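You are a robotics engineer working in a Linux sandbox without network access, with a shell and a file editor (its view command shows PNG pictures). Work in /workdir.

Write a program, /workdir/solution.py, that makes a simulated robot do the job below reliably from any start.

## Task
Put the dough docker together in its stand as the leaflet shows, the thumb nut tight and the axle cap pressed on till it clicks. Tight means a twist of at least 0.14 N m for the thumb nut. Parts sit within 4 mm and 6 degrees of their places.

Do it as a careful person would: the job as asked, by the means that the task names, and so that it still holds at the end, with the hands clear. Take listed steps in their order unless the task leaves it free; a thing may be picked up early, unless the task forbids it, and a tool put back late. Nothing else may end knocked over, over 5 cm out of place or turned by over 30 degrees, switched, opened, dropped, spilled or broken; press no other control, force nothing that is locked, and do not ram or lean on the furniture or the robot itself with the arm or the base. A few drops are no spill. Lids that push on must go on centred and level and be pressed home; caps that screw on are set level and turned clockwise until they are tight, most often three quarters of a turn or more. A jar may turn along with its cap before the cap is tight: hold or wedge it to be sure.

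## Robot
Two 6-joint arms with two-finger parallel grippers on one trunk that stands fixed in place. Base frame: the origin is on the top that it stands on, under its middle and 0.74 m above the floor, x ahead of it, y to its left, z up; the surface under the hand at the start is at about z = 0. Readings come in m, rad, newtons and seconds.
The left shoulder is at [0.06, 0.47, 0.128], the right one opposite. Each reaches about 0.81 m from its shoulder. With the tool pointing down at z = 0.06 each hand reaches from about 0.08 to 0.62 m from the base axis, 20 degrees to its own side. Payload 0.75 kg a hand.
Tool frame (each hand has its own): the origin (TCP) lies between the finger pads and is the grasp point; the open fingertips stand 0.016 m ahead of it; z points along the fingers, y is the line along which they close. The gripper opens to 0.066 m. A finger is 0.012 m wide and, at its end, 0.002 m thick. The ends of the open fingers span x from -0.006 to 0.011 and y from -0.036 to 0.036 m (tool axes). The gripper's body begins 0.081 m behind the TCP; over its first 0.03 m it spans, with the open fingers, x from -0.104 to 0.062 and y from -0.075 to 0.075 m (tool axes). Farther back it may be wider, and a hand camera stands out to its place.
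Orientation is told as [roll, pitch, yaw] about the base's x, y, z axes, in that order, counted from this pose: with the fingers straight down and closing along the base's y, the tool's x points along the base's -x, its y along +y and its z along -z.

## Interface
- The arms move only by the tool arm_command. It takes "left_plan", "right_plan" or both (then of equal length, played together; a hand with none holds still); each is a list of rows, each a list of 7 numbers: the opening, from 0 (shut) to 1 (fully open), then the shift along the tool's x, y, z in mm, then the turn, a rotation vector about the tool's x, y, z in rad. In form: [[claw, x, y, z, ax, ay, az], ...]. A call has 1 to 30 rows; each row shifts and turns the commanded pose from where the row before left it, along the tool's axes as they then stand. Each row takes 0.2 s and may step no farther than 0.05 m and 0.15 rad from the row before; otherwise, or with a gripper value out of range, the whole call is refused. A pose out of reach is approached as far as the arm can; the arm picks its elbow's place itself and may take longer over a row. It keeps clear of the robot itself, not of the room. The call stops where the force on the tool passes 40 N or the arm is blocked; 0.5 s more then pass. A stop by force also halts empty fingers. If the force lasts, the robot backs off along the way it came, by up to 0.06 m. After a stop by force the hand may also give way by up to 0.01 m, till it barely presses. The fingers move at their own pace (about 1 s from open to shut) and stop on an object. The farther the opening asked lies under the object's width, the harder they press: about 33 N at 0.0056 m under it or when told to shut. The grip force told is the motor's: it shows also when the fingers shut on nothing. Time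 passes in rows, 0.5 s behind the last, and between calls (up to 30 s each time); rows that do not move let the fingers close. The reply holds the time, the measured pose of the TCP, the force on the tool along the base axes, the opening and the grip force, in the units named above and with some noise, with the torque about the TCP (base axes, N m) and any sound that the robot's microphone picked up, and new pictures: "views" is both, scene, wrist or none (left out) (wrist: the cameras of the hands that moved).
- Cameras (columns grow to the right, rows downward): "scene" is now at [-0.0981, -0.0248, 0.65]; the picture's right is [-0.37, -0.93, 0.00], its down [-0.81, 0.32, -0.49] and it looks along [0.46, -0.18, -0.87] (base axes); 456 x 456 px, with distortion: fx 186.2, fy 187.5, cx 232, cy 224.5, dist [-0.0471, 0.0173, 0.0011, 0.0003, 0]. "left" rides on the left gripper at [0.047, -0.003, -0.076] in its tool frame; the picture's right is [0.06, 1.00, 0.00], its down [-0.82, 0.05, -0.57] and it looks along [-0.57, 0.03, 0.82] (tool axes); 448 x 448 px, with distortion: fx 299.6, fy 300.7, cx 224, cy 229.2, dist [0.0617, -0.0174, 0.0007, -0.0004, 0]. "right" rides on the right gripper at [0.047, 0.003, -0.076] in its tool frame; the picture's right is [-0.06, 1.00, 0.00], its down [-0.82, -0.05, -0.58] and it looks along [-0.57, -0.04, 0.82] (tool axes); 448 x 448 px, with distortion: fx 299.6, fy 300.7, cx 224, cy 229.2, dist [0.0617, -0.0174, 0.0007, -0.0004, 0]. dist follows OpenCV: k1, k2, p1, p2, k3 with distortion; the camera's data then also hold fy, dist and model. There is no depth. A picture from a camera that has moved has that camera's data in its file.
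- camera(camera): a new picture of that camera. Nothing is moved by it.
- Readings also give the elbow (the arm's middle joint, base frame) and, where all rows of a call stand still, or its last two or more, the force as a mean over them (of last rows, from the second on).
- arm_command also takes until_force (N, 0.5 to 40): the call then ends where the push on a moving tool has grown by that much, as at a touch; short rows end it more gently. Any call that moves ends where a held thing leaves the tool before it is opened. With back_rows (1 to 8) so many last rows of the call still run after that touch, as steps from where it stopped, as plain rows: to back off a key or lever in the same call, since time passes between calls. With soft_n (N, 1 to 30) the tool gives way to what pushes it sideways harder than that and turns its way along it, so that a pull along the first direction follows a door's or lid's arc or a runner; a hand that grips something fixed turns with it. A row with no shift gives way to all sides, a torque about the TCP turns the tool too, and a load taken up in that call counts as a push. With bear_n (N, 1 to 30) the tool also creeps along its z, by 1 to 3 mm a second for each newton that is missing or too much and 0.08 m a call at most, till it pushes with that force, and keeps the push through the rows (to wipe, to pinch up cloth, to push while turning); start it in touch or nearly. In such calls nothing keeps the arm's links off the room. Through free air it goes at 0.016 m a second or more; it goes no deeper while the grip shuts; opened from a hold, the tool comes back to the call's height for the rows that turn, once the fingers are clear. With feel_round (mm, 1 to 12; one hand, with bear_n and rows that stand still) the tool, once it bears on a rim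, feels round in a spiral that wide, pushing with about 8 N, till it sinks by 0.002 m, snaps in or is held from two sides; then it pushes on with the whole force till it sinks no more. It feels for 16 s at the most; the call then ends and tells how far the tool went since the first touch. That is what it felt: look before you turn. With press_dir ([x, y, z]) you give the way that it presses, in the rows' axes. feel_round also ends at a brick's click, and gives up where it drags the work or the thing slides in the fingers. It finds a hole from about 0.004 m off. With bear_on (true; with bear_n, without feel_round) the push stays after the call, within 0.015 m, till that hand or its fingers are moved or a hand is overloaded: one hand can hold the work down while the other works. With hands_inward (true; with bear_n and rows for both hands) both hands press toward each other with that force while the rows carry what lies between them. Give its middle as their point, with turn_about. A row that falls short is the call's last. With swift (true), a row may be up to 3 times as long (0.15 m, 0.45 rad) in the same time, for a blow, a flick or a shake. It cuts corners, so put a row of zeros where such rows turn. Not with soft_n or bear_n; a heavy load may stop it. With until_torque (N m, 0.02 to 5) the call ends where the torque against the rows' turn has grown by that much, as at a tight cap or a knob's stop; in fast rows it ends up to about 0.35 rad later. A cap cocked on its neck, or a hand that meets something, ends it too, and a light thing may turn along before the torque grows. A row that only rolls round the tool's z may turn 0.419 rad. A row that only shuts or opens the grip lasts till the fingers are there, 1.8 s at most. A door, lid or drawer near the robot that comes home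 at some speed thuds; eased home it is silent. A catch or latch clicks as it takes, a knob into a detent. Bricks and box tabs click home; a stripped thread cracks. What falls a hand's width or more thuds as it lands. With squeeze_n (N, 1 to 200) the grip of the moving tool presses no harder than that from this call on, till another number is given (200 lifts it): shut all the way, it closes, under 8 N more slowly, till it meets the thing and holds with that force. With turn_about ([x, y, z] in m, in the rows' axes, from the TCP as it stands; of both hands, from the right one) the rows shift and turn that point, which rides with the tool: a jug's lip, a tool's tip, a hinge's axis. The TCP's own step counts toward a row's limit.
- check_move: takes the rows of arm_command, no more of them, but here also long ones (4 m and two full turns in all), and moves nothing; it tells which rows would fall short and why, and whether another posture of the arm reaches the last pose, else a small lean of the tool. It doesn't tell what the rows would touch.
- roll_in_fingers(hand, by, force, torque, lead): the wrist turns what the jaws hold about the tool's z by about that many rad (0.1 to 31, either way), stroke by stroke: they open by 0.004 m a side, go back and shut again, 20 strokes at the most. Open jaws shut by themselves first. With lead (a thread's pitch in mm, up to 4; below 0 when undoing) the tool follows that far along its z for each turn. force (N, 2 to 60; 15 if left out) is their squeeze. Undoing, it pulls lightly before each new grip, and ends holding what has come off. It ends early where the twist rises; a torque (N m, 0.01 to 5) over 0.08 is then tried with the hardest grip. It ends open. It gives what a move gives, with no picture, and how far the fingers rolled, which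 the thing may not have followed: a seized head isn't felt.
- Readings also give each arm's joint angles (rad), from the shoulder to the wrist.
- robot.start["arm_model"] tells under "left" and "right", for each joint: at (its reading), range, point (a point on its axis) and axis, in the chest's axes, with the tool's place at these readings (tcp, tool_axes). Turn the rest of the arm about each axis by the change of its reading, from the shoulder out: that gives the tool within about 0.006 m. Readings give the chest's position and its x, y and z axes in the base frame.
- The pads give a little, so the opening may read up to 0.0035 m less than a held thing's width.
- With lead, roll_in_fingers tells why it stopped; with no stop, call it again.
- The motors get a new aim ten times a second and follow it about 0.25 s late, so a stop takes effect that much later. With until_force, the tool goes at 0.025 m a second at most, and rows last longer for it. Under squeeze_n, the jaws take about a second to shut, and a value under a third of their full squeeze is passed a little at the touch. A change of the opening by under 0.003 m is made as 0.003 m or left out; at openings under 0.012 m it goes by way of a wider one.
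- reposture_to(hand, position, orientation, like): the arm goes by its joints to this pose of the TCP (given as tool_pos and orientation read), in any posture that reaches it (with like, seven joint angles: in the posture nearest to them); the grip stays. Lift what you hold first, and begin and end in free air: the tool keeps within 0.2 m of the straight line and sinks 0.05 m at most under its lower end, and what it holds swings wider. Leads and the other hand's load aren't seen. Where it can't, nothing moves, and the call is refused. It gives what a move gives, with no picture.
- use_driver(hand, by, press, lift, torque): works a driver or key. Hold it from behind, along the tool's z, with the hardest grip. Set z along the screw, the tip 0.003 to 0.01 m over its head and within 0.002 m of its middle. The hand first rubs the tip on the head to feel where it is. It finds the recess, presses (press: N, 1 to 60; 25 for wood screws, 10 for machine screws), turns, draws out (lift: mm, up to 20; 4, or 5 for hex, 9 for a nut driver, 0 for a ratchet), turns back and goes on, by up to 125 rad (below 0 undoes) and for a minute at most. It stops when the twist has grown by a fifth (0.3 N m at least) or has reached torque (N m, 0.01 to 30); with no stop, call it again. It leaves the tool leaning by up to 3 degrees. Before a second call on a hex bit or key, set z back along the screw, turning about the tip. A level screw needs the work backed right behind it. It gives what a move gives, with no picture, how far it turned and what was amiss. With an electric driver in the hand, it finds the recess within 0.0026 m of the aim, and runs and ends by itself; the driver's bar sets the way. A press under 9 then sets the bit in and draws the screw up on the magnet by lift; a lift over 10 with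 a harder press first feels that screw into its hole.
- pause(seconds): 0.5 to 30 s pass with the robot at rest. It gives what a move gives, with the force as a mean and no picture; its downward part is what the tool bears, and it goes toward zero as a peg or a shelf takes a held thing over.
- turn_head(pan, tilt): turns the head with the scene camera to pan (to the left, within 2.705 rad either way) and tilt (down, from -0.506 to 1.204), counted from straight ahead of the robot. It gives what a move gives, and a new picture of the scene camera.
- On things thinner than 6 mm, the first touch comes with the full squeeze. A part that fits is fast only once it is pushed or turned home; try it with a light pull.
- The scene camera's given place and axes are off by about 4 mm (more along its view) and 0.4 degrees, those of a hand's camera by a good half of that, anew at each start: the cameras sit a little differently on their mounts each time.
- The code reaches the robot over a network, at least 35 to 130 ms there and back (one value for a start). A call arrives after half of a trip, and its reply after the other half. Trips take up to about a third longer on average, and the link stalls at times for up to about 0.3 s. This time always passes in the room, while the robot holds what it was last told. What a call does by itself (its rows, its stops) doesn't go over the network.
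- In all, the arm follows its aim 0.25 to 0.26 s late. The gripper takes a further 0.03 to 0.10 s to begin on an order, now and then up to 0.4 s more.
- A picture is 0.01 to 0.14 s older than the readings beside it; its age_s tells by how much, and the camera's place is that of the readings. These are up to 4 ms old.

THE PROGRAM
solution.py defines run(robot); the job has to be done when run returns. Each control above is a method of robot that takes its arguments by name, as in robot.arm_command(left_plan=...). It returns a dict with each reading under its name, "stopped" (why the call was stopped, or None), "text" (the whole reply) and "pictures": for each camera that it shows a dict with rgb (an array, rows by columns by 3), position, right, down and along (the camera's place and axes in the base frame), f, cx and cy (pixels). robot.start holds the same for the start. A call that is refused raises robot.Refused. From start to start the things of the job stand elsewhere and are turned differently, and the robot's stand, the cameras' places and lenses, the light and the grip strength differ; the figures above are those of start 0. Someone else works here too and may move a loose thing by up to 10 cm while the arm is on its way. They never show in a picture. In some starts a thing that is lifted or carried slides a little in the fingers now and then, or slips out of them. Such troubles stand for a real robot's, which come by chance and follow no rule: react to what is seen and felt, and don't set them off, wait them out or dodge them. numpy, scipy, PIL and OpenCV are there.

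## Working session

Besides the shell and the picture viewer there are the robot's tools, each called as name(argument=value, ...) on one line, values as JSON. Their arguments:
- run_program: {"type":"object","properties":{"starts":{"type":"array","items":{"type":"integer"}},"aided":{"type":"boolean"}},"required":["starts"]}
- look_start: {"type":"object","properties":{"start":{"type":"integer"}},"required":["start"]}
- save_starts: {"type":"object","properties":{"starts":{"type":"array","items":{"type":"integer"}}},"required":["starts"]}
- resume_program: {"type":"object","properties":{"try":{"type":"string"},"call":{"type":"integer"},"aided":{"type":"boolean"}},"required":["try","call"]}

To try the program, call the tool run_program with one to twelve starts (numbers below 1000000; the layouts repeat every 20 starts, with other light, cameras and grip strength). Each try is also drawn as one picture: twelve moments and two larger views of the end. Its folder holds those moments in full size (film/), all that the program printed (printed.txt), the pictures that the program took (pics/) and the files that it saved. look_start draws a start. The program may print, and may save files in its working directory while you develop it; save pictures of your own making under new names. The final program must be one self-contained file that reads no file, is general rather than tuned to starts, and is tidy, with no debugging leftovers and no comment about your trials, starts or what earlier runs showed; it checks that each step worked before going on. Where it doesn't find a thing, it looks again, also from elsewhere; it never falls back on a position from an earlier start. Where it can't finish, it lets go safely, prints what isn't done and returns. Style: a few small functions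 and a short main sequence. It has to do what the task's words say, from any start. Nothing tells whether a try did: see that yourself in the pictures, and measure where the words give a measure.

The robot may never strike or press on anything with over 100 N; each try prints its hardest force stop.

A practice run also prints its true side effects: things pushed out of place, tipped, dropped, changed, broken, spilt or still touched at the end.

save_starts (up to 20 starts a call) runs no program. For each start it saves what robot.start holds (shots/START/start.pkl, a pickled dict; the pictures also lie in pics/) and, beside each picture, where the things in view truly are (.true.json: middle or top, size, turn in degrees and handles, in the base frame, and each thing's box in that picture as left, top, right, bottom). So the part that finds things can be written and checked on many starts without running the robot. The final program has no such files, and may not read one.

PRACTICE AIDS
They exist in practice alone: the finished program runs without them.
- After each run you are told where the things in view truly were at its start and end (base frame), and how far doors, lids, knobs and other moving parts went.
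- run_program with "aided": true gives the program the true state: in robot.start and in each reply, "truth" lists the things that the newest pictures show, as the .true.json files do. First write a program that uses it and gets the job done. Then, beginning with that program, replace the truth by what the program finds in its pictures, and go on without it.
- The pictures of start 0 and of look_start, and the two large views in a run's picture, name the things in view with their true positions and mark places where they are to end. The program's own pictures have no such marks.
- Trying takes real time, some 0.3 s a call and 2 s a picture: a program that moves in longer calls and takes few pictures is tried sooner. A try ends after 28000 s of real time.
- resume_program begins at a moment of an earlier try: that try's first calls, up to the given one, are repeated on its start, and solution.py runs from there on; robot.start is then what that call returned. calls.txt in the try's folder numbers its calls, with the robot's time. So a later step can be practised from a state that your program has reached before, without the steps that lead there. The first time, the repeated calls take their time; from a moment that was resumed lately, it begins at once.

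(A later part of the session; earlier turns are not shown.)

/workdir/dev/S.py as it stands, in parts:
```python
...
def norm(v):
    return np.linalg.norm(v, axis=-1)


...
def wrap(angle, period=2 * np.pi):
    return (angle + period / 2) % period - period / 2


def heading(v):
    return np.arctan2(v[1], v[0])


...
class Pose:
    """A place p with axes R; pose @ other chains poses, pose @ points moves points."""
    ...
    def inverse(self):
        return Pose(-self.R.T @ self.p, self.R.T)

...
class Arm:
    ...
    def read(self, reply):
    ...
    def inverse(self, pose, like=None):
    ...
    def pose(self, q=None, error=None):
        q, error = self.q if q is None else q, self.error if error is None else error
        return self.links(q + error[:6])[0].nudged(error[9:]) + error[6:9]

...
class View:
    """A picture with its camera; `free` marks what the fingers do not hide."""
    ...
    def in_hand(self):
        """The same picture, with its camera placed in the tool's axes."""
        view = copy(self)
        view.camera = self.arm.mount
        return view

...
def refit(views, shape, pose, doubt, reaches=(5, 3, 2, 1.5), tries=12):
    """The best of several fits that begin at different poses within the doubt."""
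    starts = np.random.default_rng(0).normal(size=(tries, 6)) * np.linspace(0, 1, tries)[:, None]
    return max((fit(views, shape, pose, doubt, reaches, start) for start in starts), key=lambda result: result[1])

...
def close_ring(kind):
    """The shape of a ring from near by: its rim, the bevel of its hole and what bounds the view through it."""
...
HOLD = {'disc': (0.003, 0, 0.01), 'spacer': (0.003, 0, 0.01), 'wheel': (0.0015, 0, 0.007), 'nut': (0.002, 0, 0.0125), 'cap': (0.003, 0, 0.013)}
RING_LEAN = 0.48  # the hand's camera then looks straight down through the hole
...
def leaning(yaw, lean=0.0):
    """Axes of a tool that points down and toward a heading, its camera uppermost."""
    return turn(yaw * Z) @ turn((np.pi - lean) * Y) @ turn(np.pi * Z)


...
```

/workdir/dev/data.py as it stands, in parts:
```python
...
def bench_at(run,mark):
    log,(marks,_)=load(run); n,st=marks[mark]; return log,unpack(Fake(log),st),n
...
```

```bash
cd /workdir; cat > tmp/b.py <<'E'
import sys,time; sys.path.insert(0,'dev')
from data import *
run,lo,hi=sys.argv[1],*map(int,sys.argv[2:4])
log,b,n=bench_at(run,'frame'); a=b.left
for i in range(lo,hi):
    nm,k,r=log[i]; a.read(r); P=a.pose()
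    W=[t for t in r['truth'] if t['name']=='pin wheel']; w=min(W,key=lambda t:norm(np.array(t['centre'])-P.p)) if W else {}
    f=[t for t in r['truth'] if t['name']=='docker frame']
    print(i,(P.p*1000).round(1),r['left_ft_force'],r['left_finger_gap'],'wheel',w.get('centre'),w.get('yaw'),w.get('tilt'),'rel',((P.inverse()@np.array(w['centre']))*1000).round(0) if w else '','frame',f and (f[0]['centre'],f[0]['tilt']),len(k.get('left_plan',[])))
E
python3 tmp/b.py 026_start73 214 233; echo; python3 tmp/b.py 025_start46 220 238 | cut -c1-170; grep -n "left the tool" runs/026_start6[15]/printed.txt | cut -c1-80
```

```text
214 [240.1 215.7  31.2] [-1.1, -0.5, 3.3] 0.0646 wheel [0.235, 0.212, 0.026] -90.0 0 rel [1. 5. 6.] frame ([0.169, -0.094, 0.11], 2) 8
215 [239.7 215.2  30.7] [0.4, -2.6, 5.3] 0.0527 wheel [0.235, 0.211, 0.026] -89.0 1 rel [2. 5. 6.] frame ([0.169, -0.094, 0.11], 2) 2
216 [239.6 217.   41.6] [-0.3, 0.2, -8.1] 0.0527 wheel [0.234, 0.213, 0.037] -89.0 1 rel [1. 6. 6.] frame ([0.169, -0.094, 0.11], 2) 6
217 [239.  217.8  80.7] [0.3, 0.0, -8.4] 0.0527 wheel [0.233, 0.214, 0.076] -89.0 1 rel [1. 6. 6.] frame ([0.169, -0.094, 0.11], 2) 5
218 [239.1 217.7  81. ] [0.5, 0.2, -7.8] 0.0527 wheel [0.233, 0.214, 0.077] -89.0 1 rel [1. 6. 5.] frame ([0.169, -0.094, 0.11], 2) 1
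219 [181.4  38.8 237.2] [-3.4, 8.3, -4.4] 0.0527 wheel [0.174, 0.035, 0.232] -107.0 2 rel [3. 6. 7.] frame ([0.169, -0.094, 0.11], 2) 12
220 [181.8  37.3 218.8] [0.1, -2.0, 5.6] 0.0527 wheel [0.175, 0.033, 0.214] -107.0 2 rel [3. 5. 7.] frame ([0.169, -0.094, 0.11], 2) 4
221 [182.   37.4 218.5] [0.3, -1.3, 3.9] 0.0527 wheel [0.175, 0.034, 0.213] -107.0 2 rel [2. 6. 7.] frame ([0.169, -0.094, 0.11], 2) 1
222 [154.6 -38.7 217.5] [-4.2, 12.4, -5.7] 0.0527 wheel [0.148, -0.043, 0.212] -107.0 1 rel [3. 5. 8.] frame ([0.169, -0.094, 0.11], 2) 8
223 [154.6 -38.9 217.7] [-3.9, 12.8, -5.1] 0.0527 wheel [0.148, -0.043, 0.213] -107.0 1 rel [3. 5. 7.] frame ([0.169, -0.094, 0.11], 2) 1
224 [167.7   1.7 225.1] [4.8, -14.1, 3.8] 0.0527 wheel [0.161, -0.002, 0.22] -107.0 1 rel [3. 5. 7.] frame ([0.169, -0.094, 0.11], 2) 6
225 [171.7  -1.7 221.2] [-0.4, -2.5, 4.9] 0.0527 wheel [0.165, -0.006, 0.216] -107.0 1 rel [3. 5. 7.] frame ([0.169, -0.094, 0.11], 2) 5
226 [171.6  -0.9 214.2] [-0.6, -1.1, 3.6] 0.0527 wheel [0.165, -0.005, 0.209] -107.0 1 rel [3. 5. 7.] frame ([0.169, -0.094, 0.11], 2) 5
227 [172.1  -0.3 210.7] [0.8, -2.4, 5.0] 0.0527 wheel [0.165, -0.005, 0.206] -107.0 1 rel [4. 5. 7.] frame ([0.169, -0.094, 0.11], 2) 4
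228 [172.2  -0.3 210.3] [-0.2, 0.0, 3.5] 0.0527 wheel [0.165, -0.005, 0.205] -107.0 1 rel [4. 5. 8.] frame ([0.169, -0.094, 0.11], 2) 4
229 [173.3  -2.  198.9] [0.8, -3.7, 4.4] 0.0527 wheel [0.166, -0.006, 0.194] -107.0 1 rel [3. 6. 7.] frame ([0.169, -0.095, 0.11], 1) 6
230 [175.5  -2.3 175.5] [-2.1, 3.9, -1.9] 0.0507 wheel [0.169, -0.007, 0.174] -107.0 4 rel [5. 5. 4.] frame ([0.17, -0.095, 0.11], 0) 12
231 [175.7  -2.1 175.6] [-1.9, 4.7, -2.9] 0.0649 wheel [0.169, -0.006, 0.084] -90.0 1 rel [-41.   8.  82.] frame ([0.169, -0.095, 0.11], 1) 2
232 [174.4  -2.4 231.5] [1.1, 0.1, -6.3] 0.0649 wheel [0.169, -0.006, 0.084] -90.0 1 rel [-69.   8. 130.] frame ([0.169, -0.095, 0.11], 1) 8

220 [238.5 216.3  31.5] [1.3, -1.5, 5.5] 0.0654 wheel [0.235, 0.212, 0.026] -90.0 0 rel [1. 3. 7.] frame ([0.169, -0.093, 0.11], 1) 9
221 [238.7 216.6  31.2] [-0.1, -0.2, 5.5] 0.0526 wheel [0.236, 0.212, 0.026] -91.0 1 rel [2. 3. 7.] frame ([0.169, -0.093, 0.11], 1) 2
222 [238.1 217.3  42.6] [-0.5, 0.1, -7.9] 0.0526 wheel [0.235, 0.212, 0.038] -91.0 1 rel [3. 3. 7.] frame ([0.169, -0.093, 0.11], 1) 6
223 [237.7 218.5  82.4] [0.2, -0.5, -8.1] 0.0526 wheel [0.235, 0.214, 0.077] -91.0 1 rel [2. 3. 7.] frame ([0.169, -0.093, 0.11], 1) 5
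224 [237.8 218.3  82.7] [0.8, -1.1, -7.6] 0.0526 wheel [0.235, 0.213, 0.078] -91.0 1 rel [3. 3. 7.] frame ([0.169, -0.093, 0.11], 1) 1
225 [187.1  36.4 238.1] [-3.1, 11.4, -6.1] 0.0514 wheel [0.183, 0.031, 0.234] -108.0 2 rel [4. 2. 7.] frame ([0.169, -0.093, 0.11], 1) 12
226 [186.1  35.9 220.5] [1.3, -1.6, 5.2] 0.0514 wheel [0.182, 0.03, 0.216] -108.0 2 rel [4. 2. 7.] frame ([0.169, -0.093, 0.11], 1) 4
227 [186.   36.  220.1] [0.3, -0.8, 4.4] 0.0514 wheel [0.182, 0.03, 0.216] -108.0 2 rel [4. 2. 7.] frame ([0.169, -0.093, 0.11], 1) 1
228 [159.8 -42.7 218.1] [-3.9, 13.4, -6.5] 0.0514 wheel [0.156, -0.048, 0.214] -108.0 2 rel [4. 2. 7.] frame ([0.169, -0.093, 0.11], 1) 8
229 [159.7 -42.8 218.2] [-3.1, 12.9, -6.5] 0.0514 wheel [0.156, -0.048, 0.214] -108.0 2 rel [4. 2. 7.] frame ([0.169, -0.093, 0.11], 1) 1
230 [167.9   2.5 228.3] [4.2, -13.6, 4.4] 0.0514 wheel [0.164, -0.003, 0.224] -108.0 3 rel [4. 2. 7.] frame ([0.169, -0.093, 0.11], 1) 6
231 [172.2   2.2 220.2] [0.5, -3.1, 4.8] 0.0514 wheel [0.168, -0.003, 0.216] -108.0 3 rel [4. 2. 7.] frame ([0.169, -0.093, 0.11], 1) 5
232 [172.2   2.4 213.7] [0.8, -3.5, 5.2] 0.0514 wheel [0.168, -0.003, 0.209] -108.0 2 rel [4. 2. 7.] frame ([0.169, -0.093, 0.11], 1) 5
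233 [172.2   1.7 212.2] [0.7, -1.7, 5.3] 0.0514 wheel [0.169, -0.004, 0.208] -108.0 3 rel [4. 1. 7.] frame ([0.169, -0.093, 0.11], 1) 4
234 [172.7   1.3 209.9] [0.0, -2.0, 5.0] 0.0514 wheel [0.169, -0.004, 0.205] -108.0 3 rel [3. 2. 7.] frame ([0.169, -0.093, 0.11], 1) 4
235 [173.8   1.8 197.4] [0.9, -0.7, 3.4] 0.0514 wheel [0.17, -0.004, 0.193] -108.0 3 rel [4. 2. 7.] frame ([0.169, -0.093, 0.11], 0) 6
236 [174.8   0.1 140.4] [-2.5, 3.9, -2.7] 0.0394 wheel [0.171, -0.004, 0.149] -108.0 2 rel [ 8.  2. -5.] frame ([0.171, -0.093, 0.11], 1) 12
237 [174.8   0.6 140.3] [-1.0, 4.1, -2.9] 0.0512 wheel [0.176, -0.004, 0.148] -110.0 3 rel [ 7. -3. -5.] frame ([0.172, -0.093, 0.11], 3) 2
runs/026_start61/printed.txt:27:  [149] stopped: stopped in row 5 (left hand): t
runs/026_start61/printed.txt:28:Trouble: stopped in row 5 (left hand): the held 
runs/026_start65/printed.txt:27:  [155] stopped: stopped in row 5 (left hand): t
runs/026_start65/printed.txt:28:Trouble: stopped in row 5 (left hand): the held 
```

```bash
cd /workdir; cat > tmp/a.py <<'E'
import sys,time; sys.path.insert(0,'dev')
from data import *
import os
rows=[]
for run in sorted(os.listdir('runs')):
    if not run.startswith(('025','026')): continue
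    log,b,n=bench_at(run,'frame'); a=b.left; shut=None
    for i,(nm,k,r) in enumerate(log):
        if 'left_plan' not in k: continue
        if k['left_plan'][0][0]==0:
            if shut is None: shut=i
            if i==shut+3 and 'left' in r.get('pictures',{}) and r['left_finger_gap']>.045:
                a.read(r); v=View(r['pictures']['left'],a)
                R=leaning(0,RING_LEAN).T
                held=Pose(np.array(HOLD['wheel'])+R@(.006*Z),R)
                p,s,c=refit([v.in_hand()],close_ring('wheel'),held,[.001,.001,.0005,.015,.015,0],(4,2,1.5,1),6)
                a.read(log[shut-1][2]); P=a.pose()
                W=[t for t in log[shut-1][2]['truth'] if t['name']=='pin wheel']; w=min(W,key=lambda t:norm(np.array(t['centre'])-P.p))
                yaw=wrap(np.degrees(heading(P.R[:,1]))-w['yaw'],36)
                d=held.inverse()@p.p*1000
                rows.append((int(run[-2:]),shut,log[shut][2]['left_finger_gap']*1000,r['left_finger_gap']*1000,*d,yaw,s))
        else: shut=None
rows=np.array(sorted(rows,key=lambda r:r[4])); np.set_printoptions(precision=1)
for r in rows: print('%d %3d gap %.1f %.1f  dx %5.1f dy %5.1f dz %5.1f yaw %5.1f s %.2f'%tuple(r), '*' if r[3]<53.3 else '')
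E
python3 tmp/a.py
```

```text
50 211 gap 53.6 53.6  dx  -1.9 dy   0.0 dz  -0.1 yaw  17.8 s 0.45 
68 213 gap 53.8 53.8  dx  -1.7 dy  -0.2 dz  -0.0 yaw  17.5 s 0.42 
40 365 gap 53.7 53.7  dx  -1.5 dy   0.2 dz   0.1 yaw -17.5 s 0.61 
68 415 gap 53.5 53.5  dx  -1.4 dy  -0.2 dz   0.1 yaw -18.0 s 0.42 
67 280 gap 53.6 53.6  dx  -1.2 dy   0.1 dz  -0.1 yaw  17.7 s 0.54 
64 417 gap 53.6 53.6  dx  -1.0 dy  -0.1 dz  -0.1 yaw  17.9 s 0.59 
65 458 gap 53.7 53.7  dx  -1.0 dy   0.2 dz  -0.1 yaw -17.5 s 0.61 
73 415 gap 53.7 53.7  dx  -1.0 dy   0.0 dz  -0.1 yaw  17.6 s 0.53 
50 145 gap 53.6 53.6  dx  -0.9 dy  -0.1 dz   0.1 yaw  17.3 s 0.45 
65 392 gap 53.7 53.7  dx  -0.9 dy  -0.0 dz  -0.1 yaw -17.7 s 0.50 
54 315 gap 53.7 53.7  dx  -0.8 dy  -0.2 dz  -0.1 yaw  17.9 s 0.53 
65 324 gap 53.7 53.7  dx  -0.8 dy  -0.1 dz  -0.1 yaw  17.9 s 0.50 
43 431 gap 53.6 53.6  dx  -0.7 dy  -0.1 dz   0.1 yaw  17.7 s 0.47 
40 498 gap 53.7 53.7  dx  -0.7 dy  -0.0 dz  -0.0 yaw -17.4 s 0.68 
67 146 gap 53.6 53.6  dx  -0.7 dy   0.1 dz   0.2 yaw  17.9 s 0.46 
40 298 gap 53.7 53.7  dx  -0.7 dy  -0.1 dz   0.1 yaw -17.6 s 0.53 
69 215 gap 53.8 53.8  dx  -0.7 dy  -0.2 dz  -0.1 yaw  17.4 s 0.57 
66 360 gap 53.8 53.8  dx  -0.7 dy  -0.1 dz   0.1 yaw -17.9 s 0.49 
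70 215 gap 53.6 53.6  dx  -0.6 dy  -0.2 dz  -0.2 yaw  17.8 s 0.68 
66 214 gap 53.8 53.8  dx  -0.6 dy   0.0 dz   0.0 yaw -17.6 s 0.49 
54 449 gap 53.7 53.7  dx  -0.6 dy  -0.1 dz  -0.1 yaw -17.8 s 0.61 
64 152 gap 53.6 53.6  dx  -0.6 dy   0.1 dz  -0.1 yaw -18.0 s 0.55 
69 418 gap 53.8 53.8  dx  -0.6 dy  -0.1 dz   0.1 yaw  17.7 s 0.41 
40 432 gap 53.7 53.7  dx  -0.6 dy  -0.1 dz  -0.1 yaw -17.9 s 0.62 
69 282 gap 53.8 53.8  dx  -0.5 dy  -0.1 dz   0.1 yaw  17.5 s 0.45 
63 355 gap 53.9 53.9  dx  -0.5 dy   0.1 dz   0.0 yaw  17.7 s 0.65 
61 312 gap 53.7 53.7  dx  -0.5 dy  -0.2 dz  -0.1 yaw -18.0 s 0.53 
66 148 gap 53.8 53.8  dx  -0.5 dy  -0.1 dz   0.1 yaw  17.8 s 0.47 
49 380 gap 53.8 53.8  dx  -0.5 dy  -0.0 dz  -0.1 yaw -17.5 s 0.59 
52 145 gap 53.6 53.6  dx  -0.5 dy  -0.1 dz  -0.1 yaw -17.7 s 0.57 
63 421 gap 53.9 53.9  dx  -0.4 dy  -0.1 dz   0.1 yaw  17.6 s 0.62 
64 484 gap 53.6 53.6  dx  -0.4 dy  -0.1 dz  -0.1 yaw -17.7 s 0.56 
67 483 gap 53.2 53.2  dx  -0.3 dy   0.4 dz  -0.0 yaw -17.9 s 0.41 *
49 446 gap 53.8 53.8  dx  -0.3 dy   0.1 dz   0.3 yaw -18.0 s 0.59 
73 148 gap 53.7 53.7  dx  -0.3 dy  -0.0 dz  -0.0 yaw  17.5 s 0.45 
70 148 gap 53.6 53.6  dx  -0.3 dy  -0.1 dz  -0.1 yaw  17.4 s 0.66 
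56 412 gap 53.8 53.8  dx  -0.2 dy  -0.2 dz   0.0 yaw -17.7 s 0.41 
61 212 gap 53.7 53.7  dx  -0.2 dy  -0.1 dz  -0.0 yaw  18.0 s 0.56 
56 145 gap 53.8 53.8  dx  -0.2 dy  -0.3 dz   0.1 yaw  17.8 s 0.44 
43 354 gap 53.6 53.6  dx  -0.2 dy  -0.0 dz   0.0 yaw  18.0 s 0.55 
43 284 gap 53.6 53.6  dx  -0.2 dy  -0.1 dz  -0.0 yaw  17.8 s 0.51 
63 152 gap 53.9 53.9  dx  -0.2 dy  -0.1 dz  -0.1 yaw  17.9 s 0.54 
56 346 gap 53.8 53.8  dx  -0.2 dy  -0.1 dz   0.0 yaw  18.0 s 0.47 
71 246 gap 53.8 53.8  dx  -0.1 dy  -0.1 dz  -0.3 yaw  17.7 s 0.60 
56 279 gap 53.8 53.8  dx  -0.0 dy  -0.1 dz   0.0 yaw -17.8 s 0.50 
56 212 gap 53.6 53.6  dx  -0.0 dy  -0.2 dz   0.1 yaw  17.7 s 0.53 
54 248 gap 53.7 53.7  dx   0.0 dy   0.2 dz   0.0 yaw -17.6 s 0.46 
40 231 gap 53.7 53.7  dx   0.0 dy  -0.0 dz  -0.2 yaw -17.7 s 0.47 
50 410 gap 53.6 53.6  dx   0.0 dy  -0.1 dz  -0.1 yaw  17.8 s 0.56 
52 277 gap 53.6 53.6  dx   0.0 dy  -0.0 dz  -0.1 yaw -17.4 s 0.57 
61 379 gap 53.7 53.7  dx   0.1 dy   0.2 dz   0.1 yaw -17.8 s 0.49 
64 319 gap 53.6 53.6  dx   0.1 dy  -0.0 dz  -0.0 yaw  17.9 s 0.60 
71 180 gap 53.8 53.8  dx   0.1 dy  -0.2 dz  -0.1 yaw -17.3 s 0.53 
52 345 gap 53.6 53.6  dx   0.2 dy  -0.0 dz   0.1 yaw -17.6 s 0.59 
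68 147 gap 53.8 53.8  dx   0.2 dy  -0.2 dz   0.1 yaw  17.9 s 0.42 
65 151 gap 53.7 53.7  dx   0.2 dy  -0.3 dz   0.1 yaw  18.0 s 0.53 
50 277 gap 53.6 53.6  dx   0.2 dy  -0.0 dz  -0.1 yaw  17.8 s 0.53 
61 514 gap 53.7 53.7  dx   0.2 dy   0.1 dz   0.0 yaw -17.5 s 0.59 
70 281 gap 53.6 53.6  dx   0.2 dy  -0.1 dz  -0.1 yaw -18.0 s 0.47 
70 348 gap 53.6 53.6  dx   0.3 dy  -0.2 dz   0.1 yaw -18.0 s 0.54 
49 146 gap 53.5 53.5  dx   0.3 dy  -0.2 dz  -0.0 yaw  17.3 s 0.49 
67 383 gap 52.4 52.4  dx   0.3 dy   0.6 dz   0.1 yaw -17.8 s 0.42 *
43 151 gap 53.3 53.3  dx   0.4 dy  -0.3 dz   0.1 yaw  17.2 s 0.47 
62 147 gap 53.7 53.7  dx   0.4 dy  -0.2 dz   0.0 yaw -17.3 s 0.47 
67 212 gap 52.8 52.8  dx   0.4 dy   0.5 dz   0.2 yaw  18.0 s 0.38 *
70 414 gap 53.1 53.1  dx   0.4 dy   0.4 dz   0.0 yaw  17.7 s 0.62 *
65 184 gap 52.8 52.8  dx   0.5 dy  -0.4 dz  -0.0 yaw  17.0 s 0.40 *
65 252 gap 51.3 51.3  dx   0.5 dy  -0.4 dz  -0.0 yaw -18.0 s 0.35 *
46 221 gap 52.6 52.6  dx   0.6 dy   0.3 dz   0.1 yaw  17.7 s 0.46 *
73 349 gap 53.7 53.7  dx   0.6 dy  -0.4 dz   0.0 yaw  17.9 s 0.46 
73 215 gap 52.7 52.7  dx   0.6 dy  -0.6 dz   0.1 yaw  17.7 s 0.49 *
50 344 gap 53.6 53.6  dx   0.6 dy  -0.0 dz   0.0 yaw  17.6 s 0.44 
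54 170 gap 53.6 53.6  dx   0.7 dy  -0.3 dz  -0.1 yaw -17.5 s 0.39 
73 282 gap 52.7 52.7  dx   0.7 dy   0.4 dz   0.2 yaw  18.0 s 0.39 *
61 448 gap 53.7 53.7  dx   0.7 dy  -0.3 dz  -0.0 yaw -17.7 s 0.44 
43 219 gap 51.1 51.1  dx   0.8 dy  -0.4 dz  -0.0 yaw  17.7 s 0.36 *
49 311 gap 53.5 53.5  dx   0.8 dy   0.1 dz  -0.1 yaw -17.7 s 0.55 
54 382 gap 53.6 53.6  dx   0.8 dy  -0.3 dz  -0.0 yaw -17.4 s 0.47 
66 292 gap 51.9 51.1  dx   0.8 dy  -0.3 dz   0.1 yaw  17.9 s 0.38 *
69 351 gap 53.8 53.8  dx   0.9 dy  -0.0 dz  -0.1 yaw -17.6 s 0.53 
68 348 gap 53.5 53.5  dx   0.9 dy  -0.3 dz   0.1 yaw -17.8 s 0.50 
69 148 gap 53.8 53.1  dx   1.0 dy  -0.3 dz   0.2 yaw  17.7 s 0.45 *
63 288 gap 51.2 51.2  dx   1.2 dy  -0.2 dz   0.1 yaw  17.5 s 0.42 *
66 426 gap 51.1 51.1  dx   1.2 dy  -0.1 dz   0.1 yaw -17.8 s 0.42 *
52 411 gap 53.2 53.2  dx   1.3 dy  -0.4 dz  -0.2 yaw -17.6 s 0.61 *
49 213 gap 51.6 51.6  dx   1.5 dy  -0.1 dz   0.2 yaw -17.7 s 0.59 *
68 280 gap 51.2 51.2  dx   1.6 dy  -0.2 dz   0.1 yaw  17.5 s 0.41 *
63 219 gap 51.5 51.5  dx   1.7 dy  -0.0 dz   0.1 yaw  17.5 s 0.56 *
46 144 gap 51.7 51.7  dx   1.9 dy  -0.0 dz  -0.1 yaw  17.9 s 0.61 *
52 211 gap 51.8 51.8  dx   2.0 dy  -0.0 dz  -0.0 yaw -17.7 s 0.56 *
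```

```bash
cd /workdir; ls; wc -l src/*
```

```text
dev
pics
runs
shots
solution.py
src
src_ctx3
src_ctx4
src_ctx5
start0
tmp
   89 src/a_base.py
  179 src/b_arm.py
  173 src/c_view.py
  286 src/d_parts.py
   96 src/e_calib.py
   66 src/f_room.py
  216 src/g_job.py
  127 src/h_frame.py
  169 src/i_hands.py
  243 src/j_axle.py
   59 src/k_main.py
 1703 total
```

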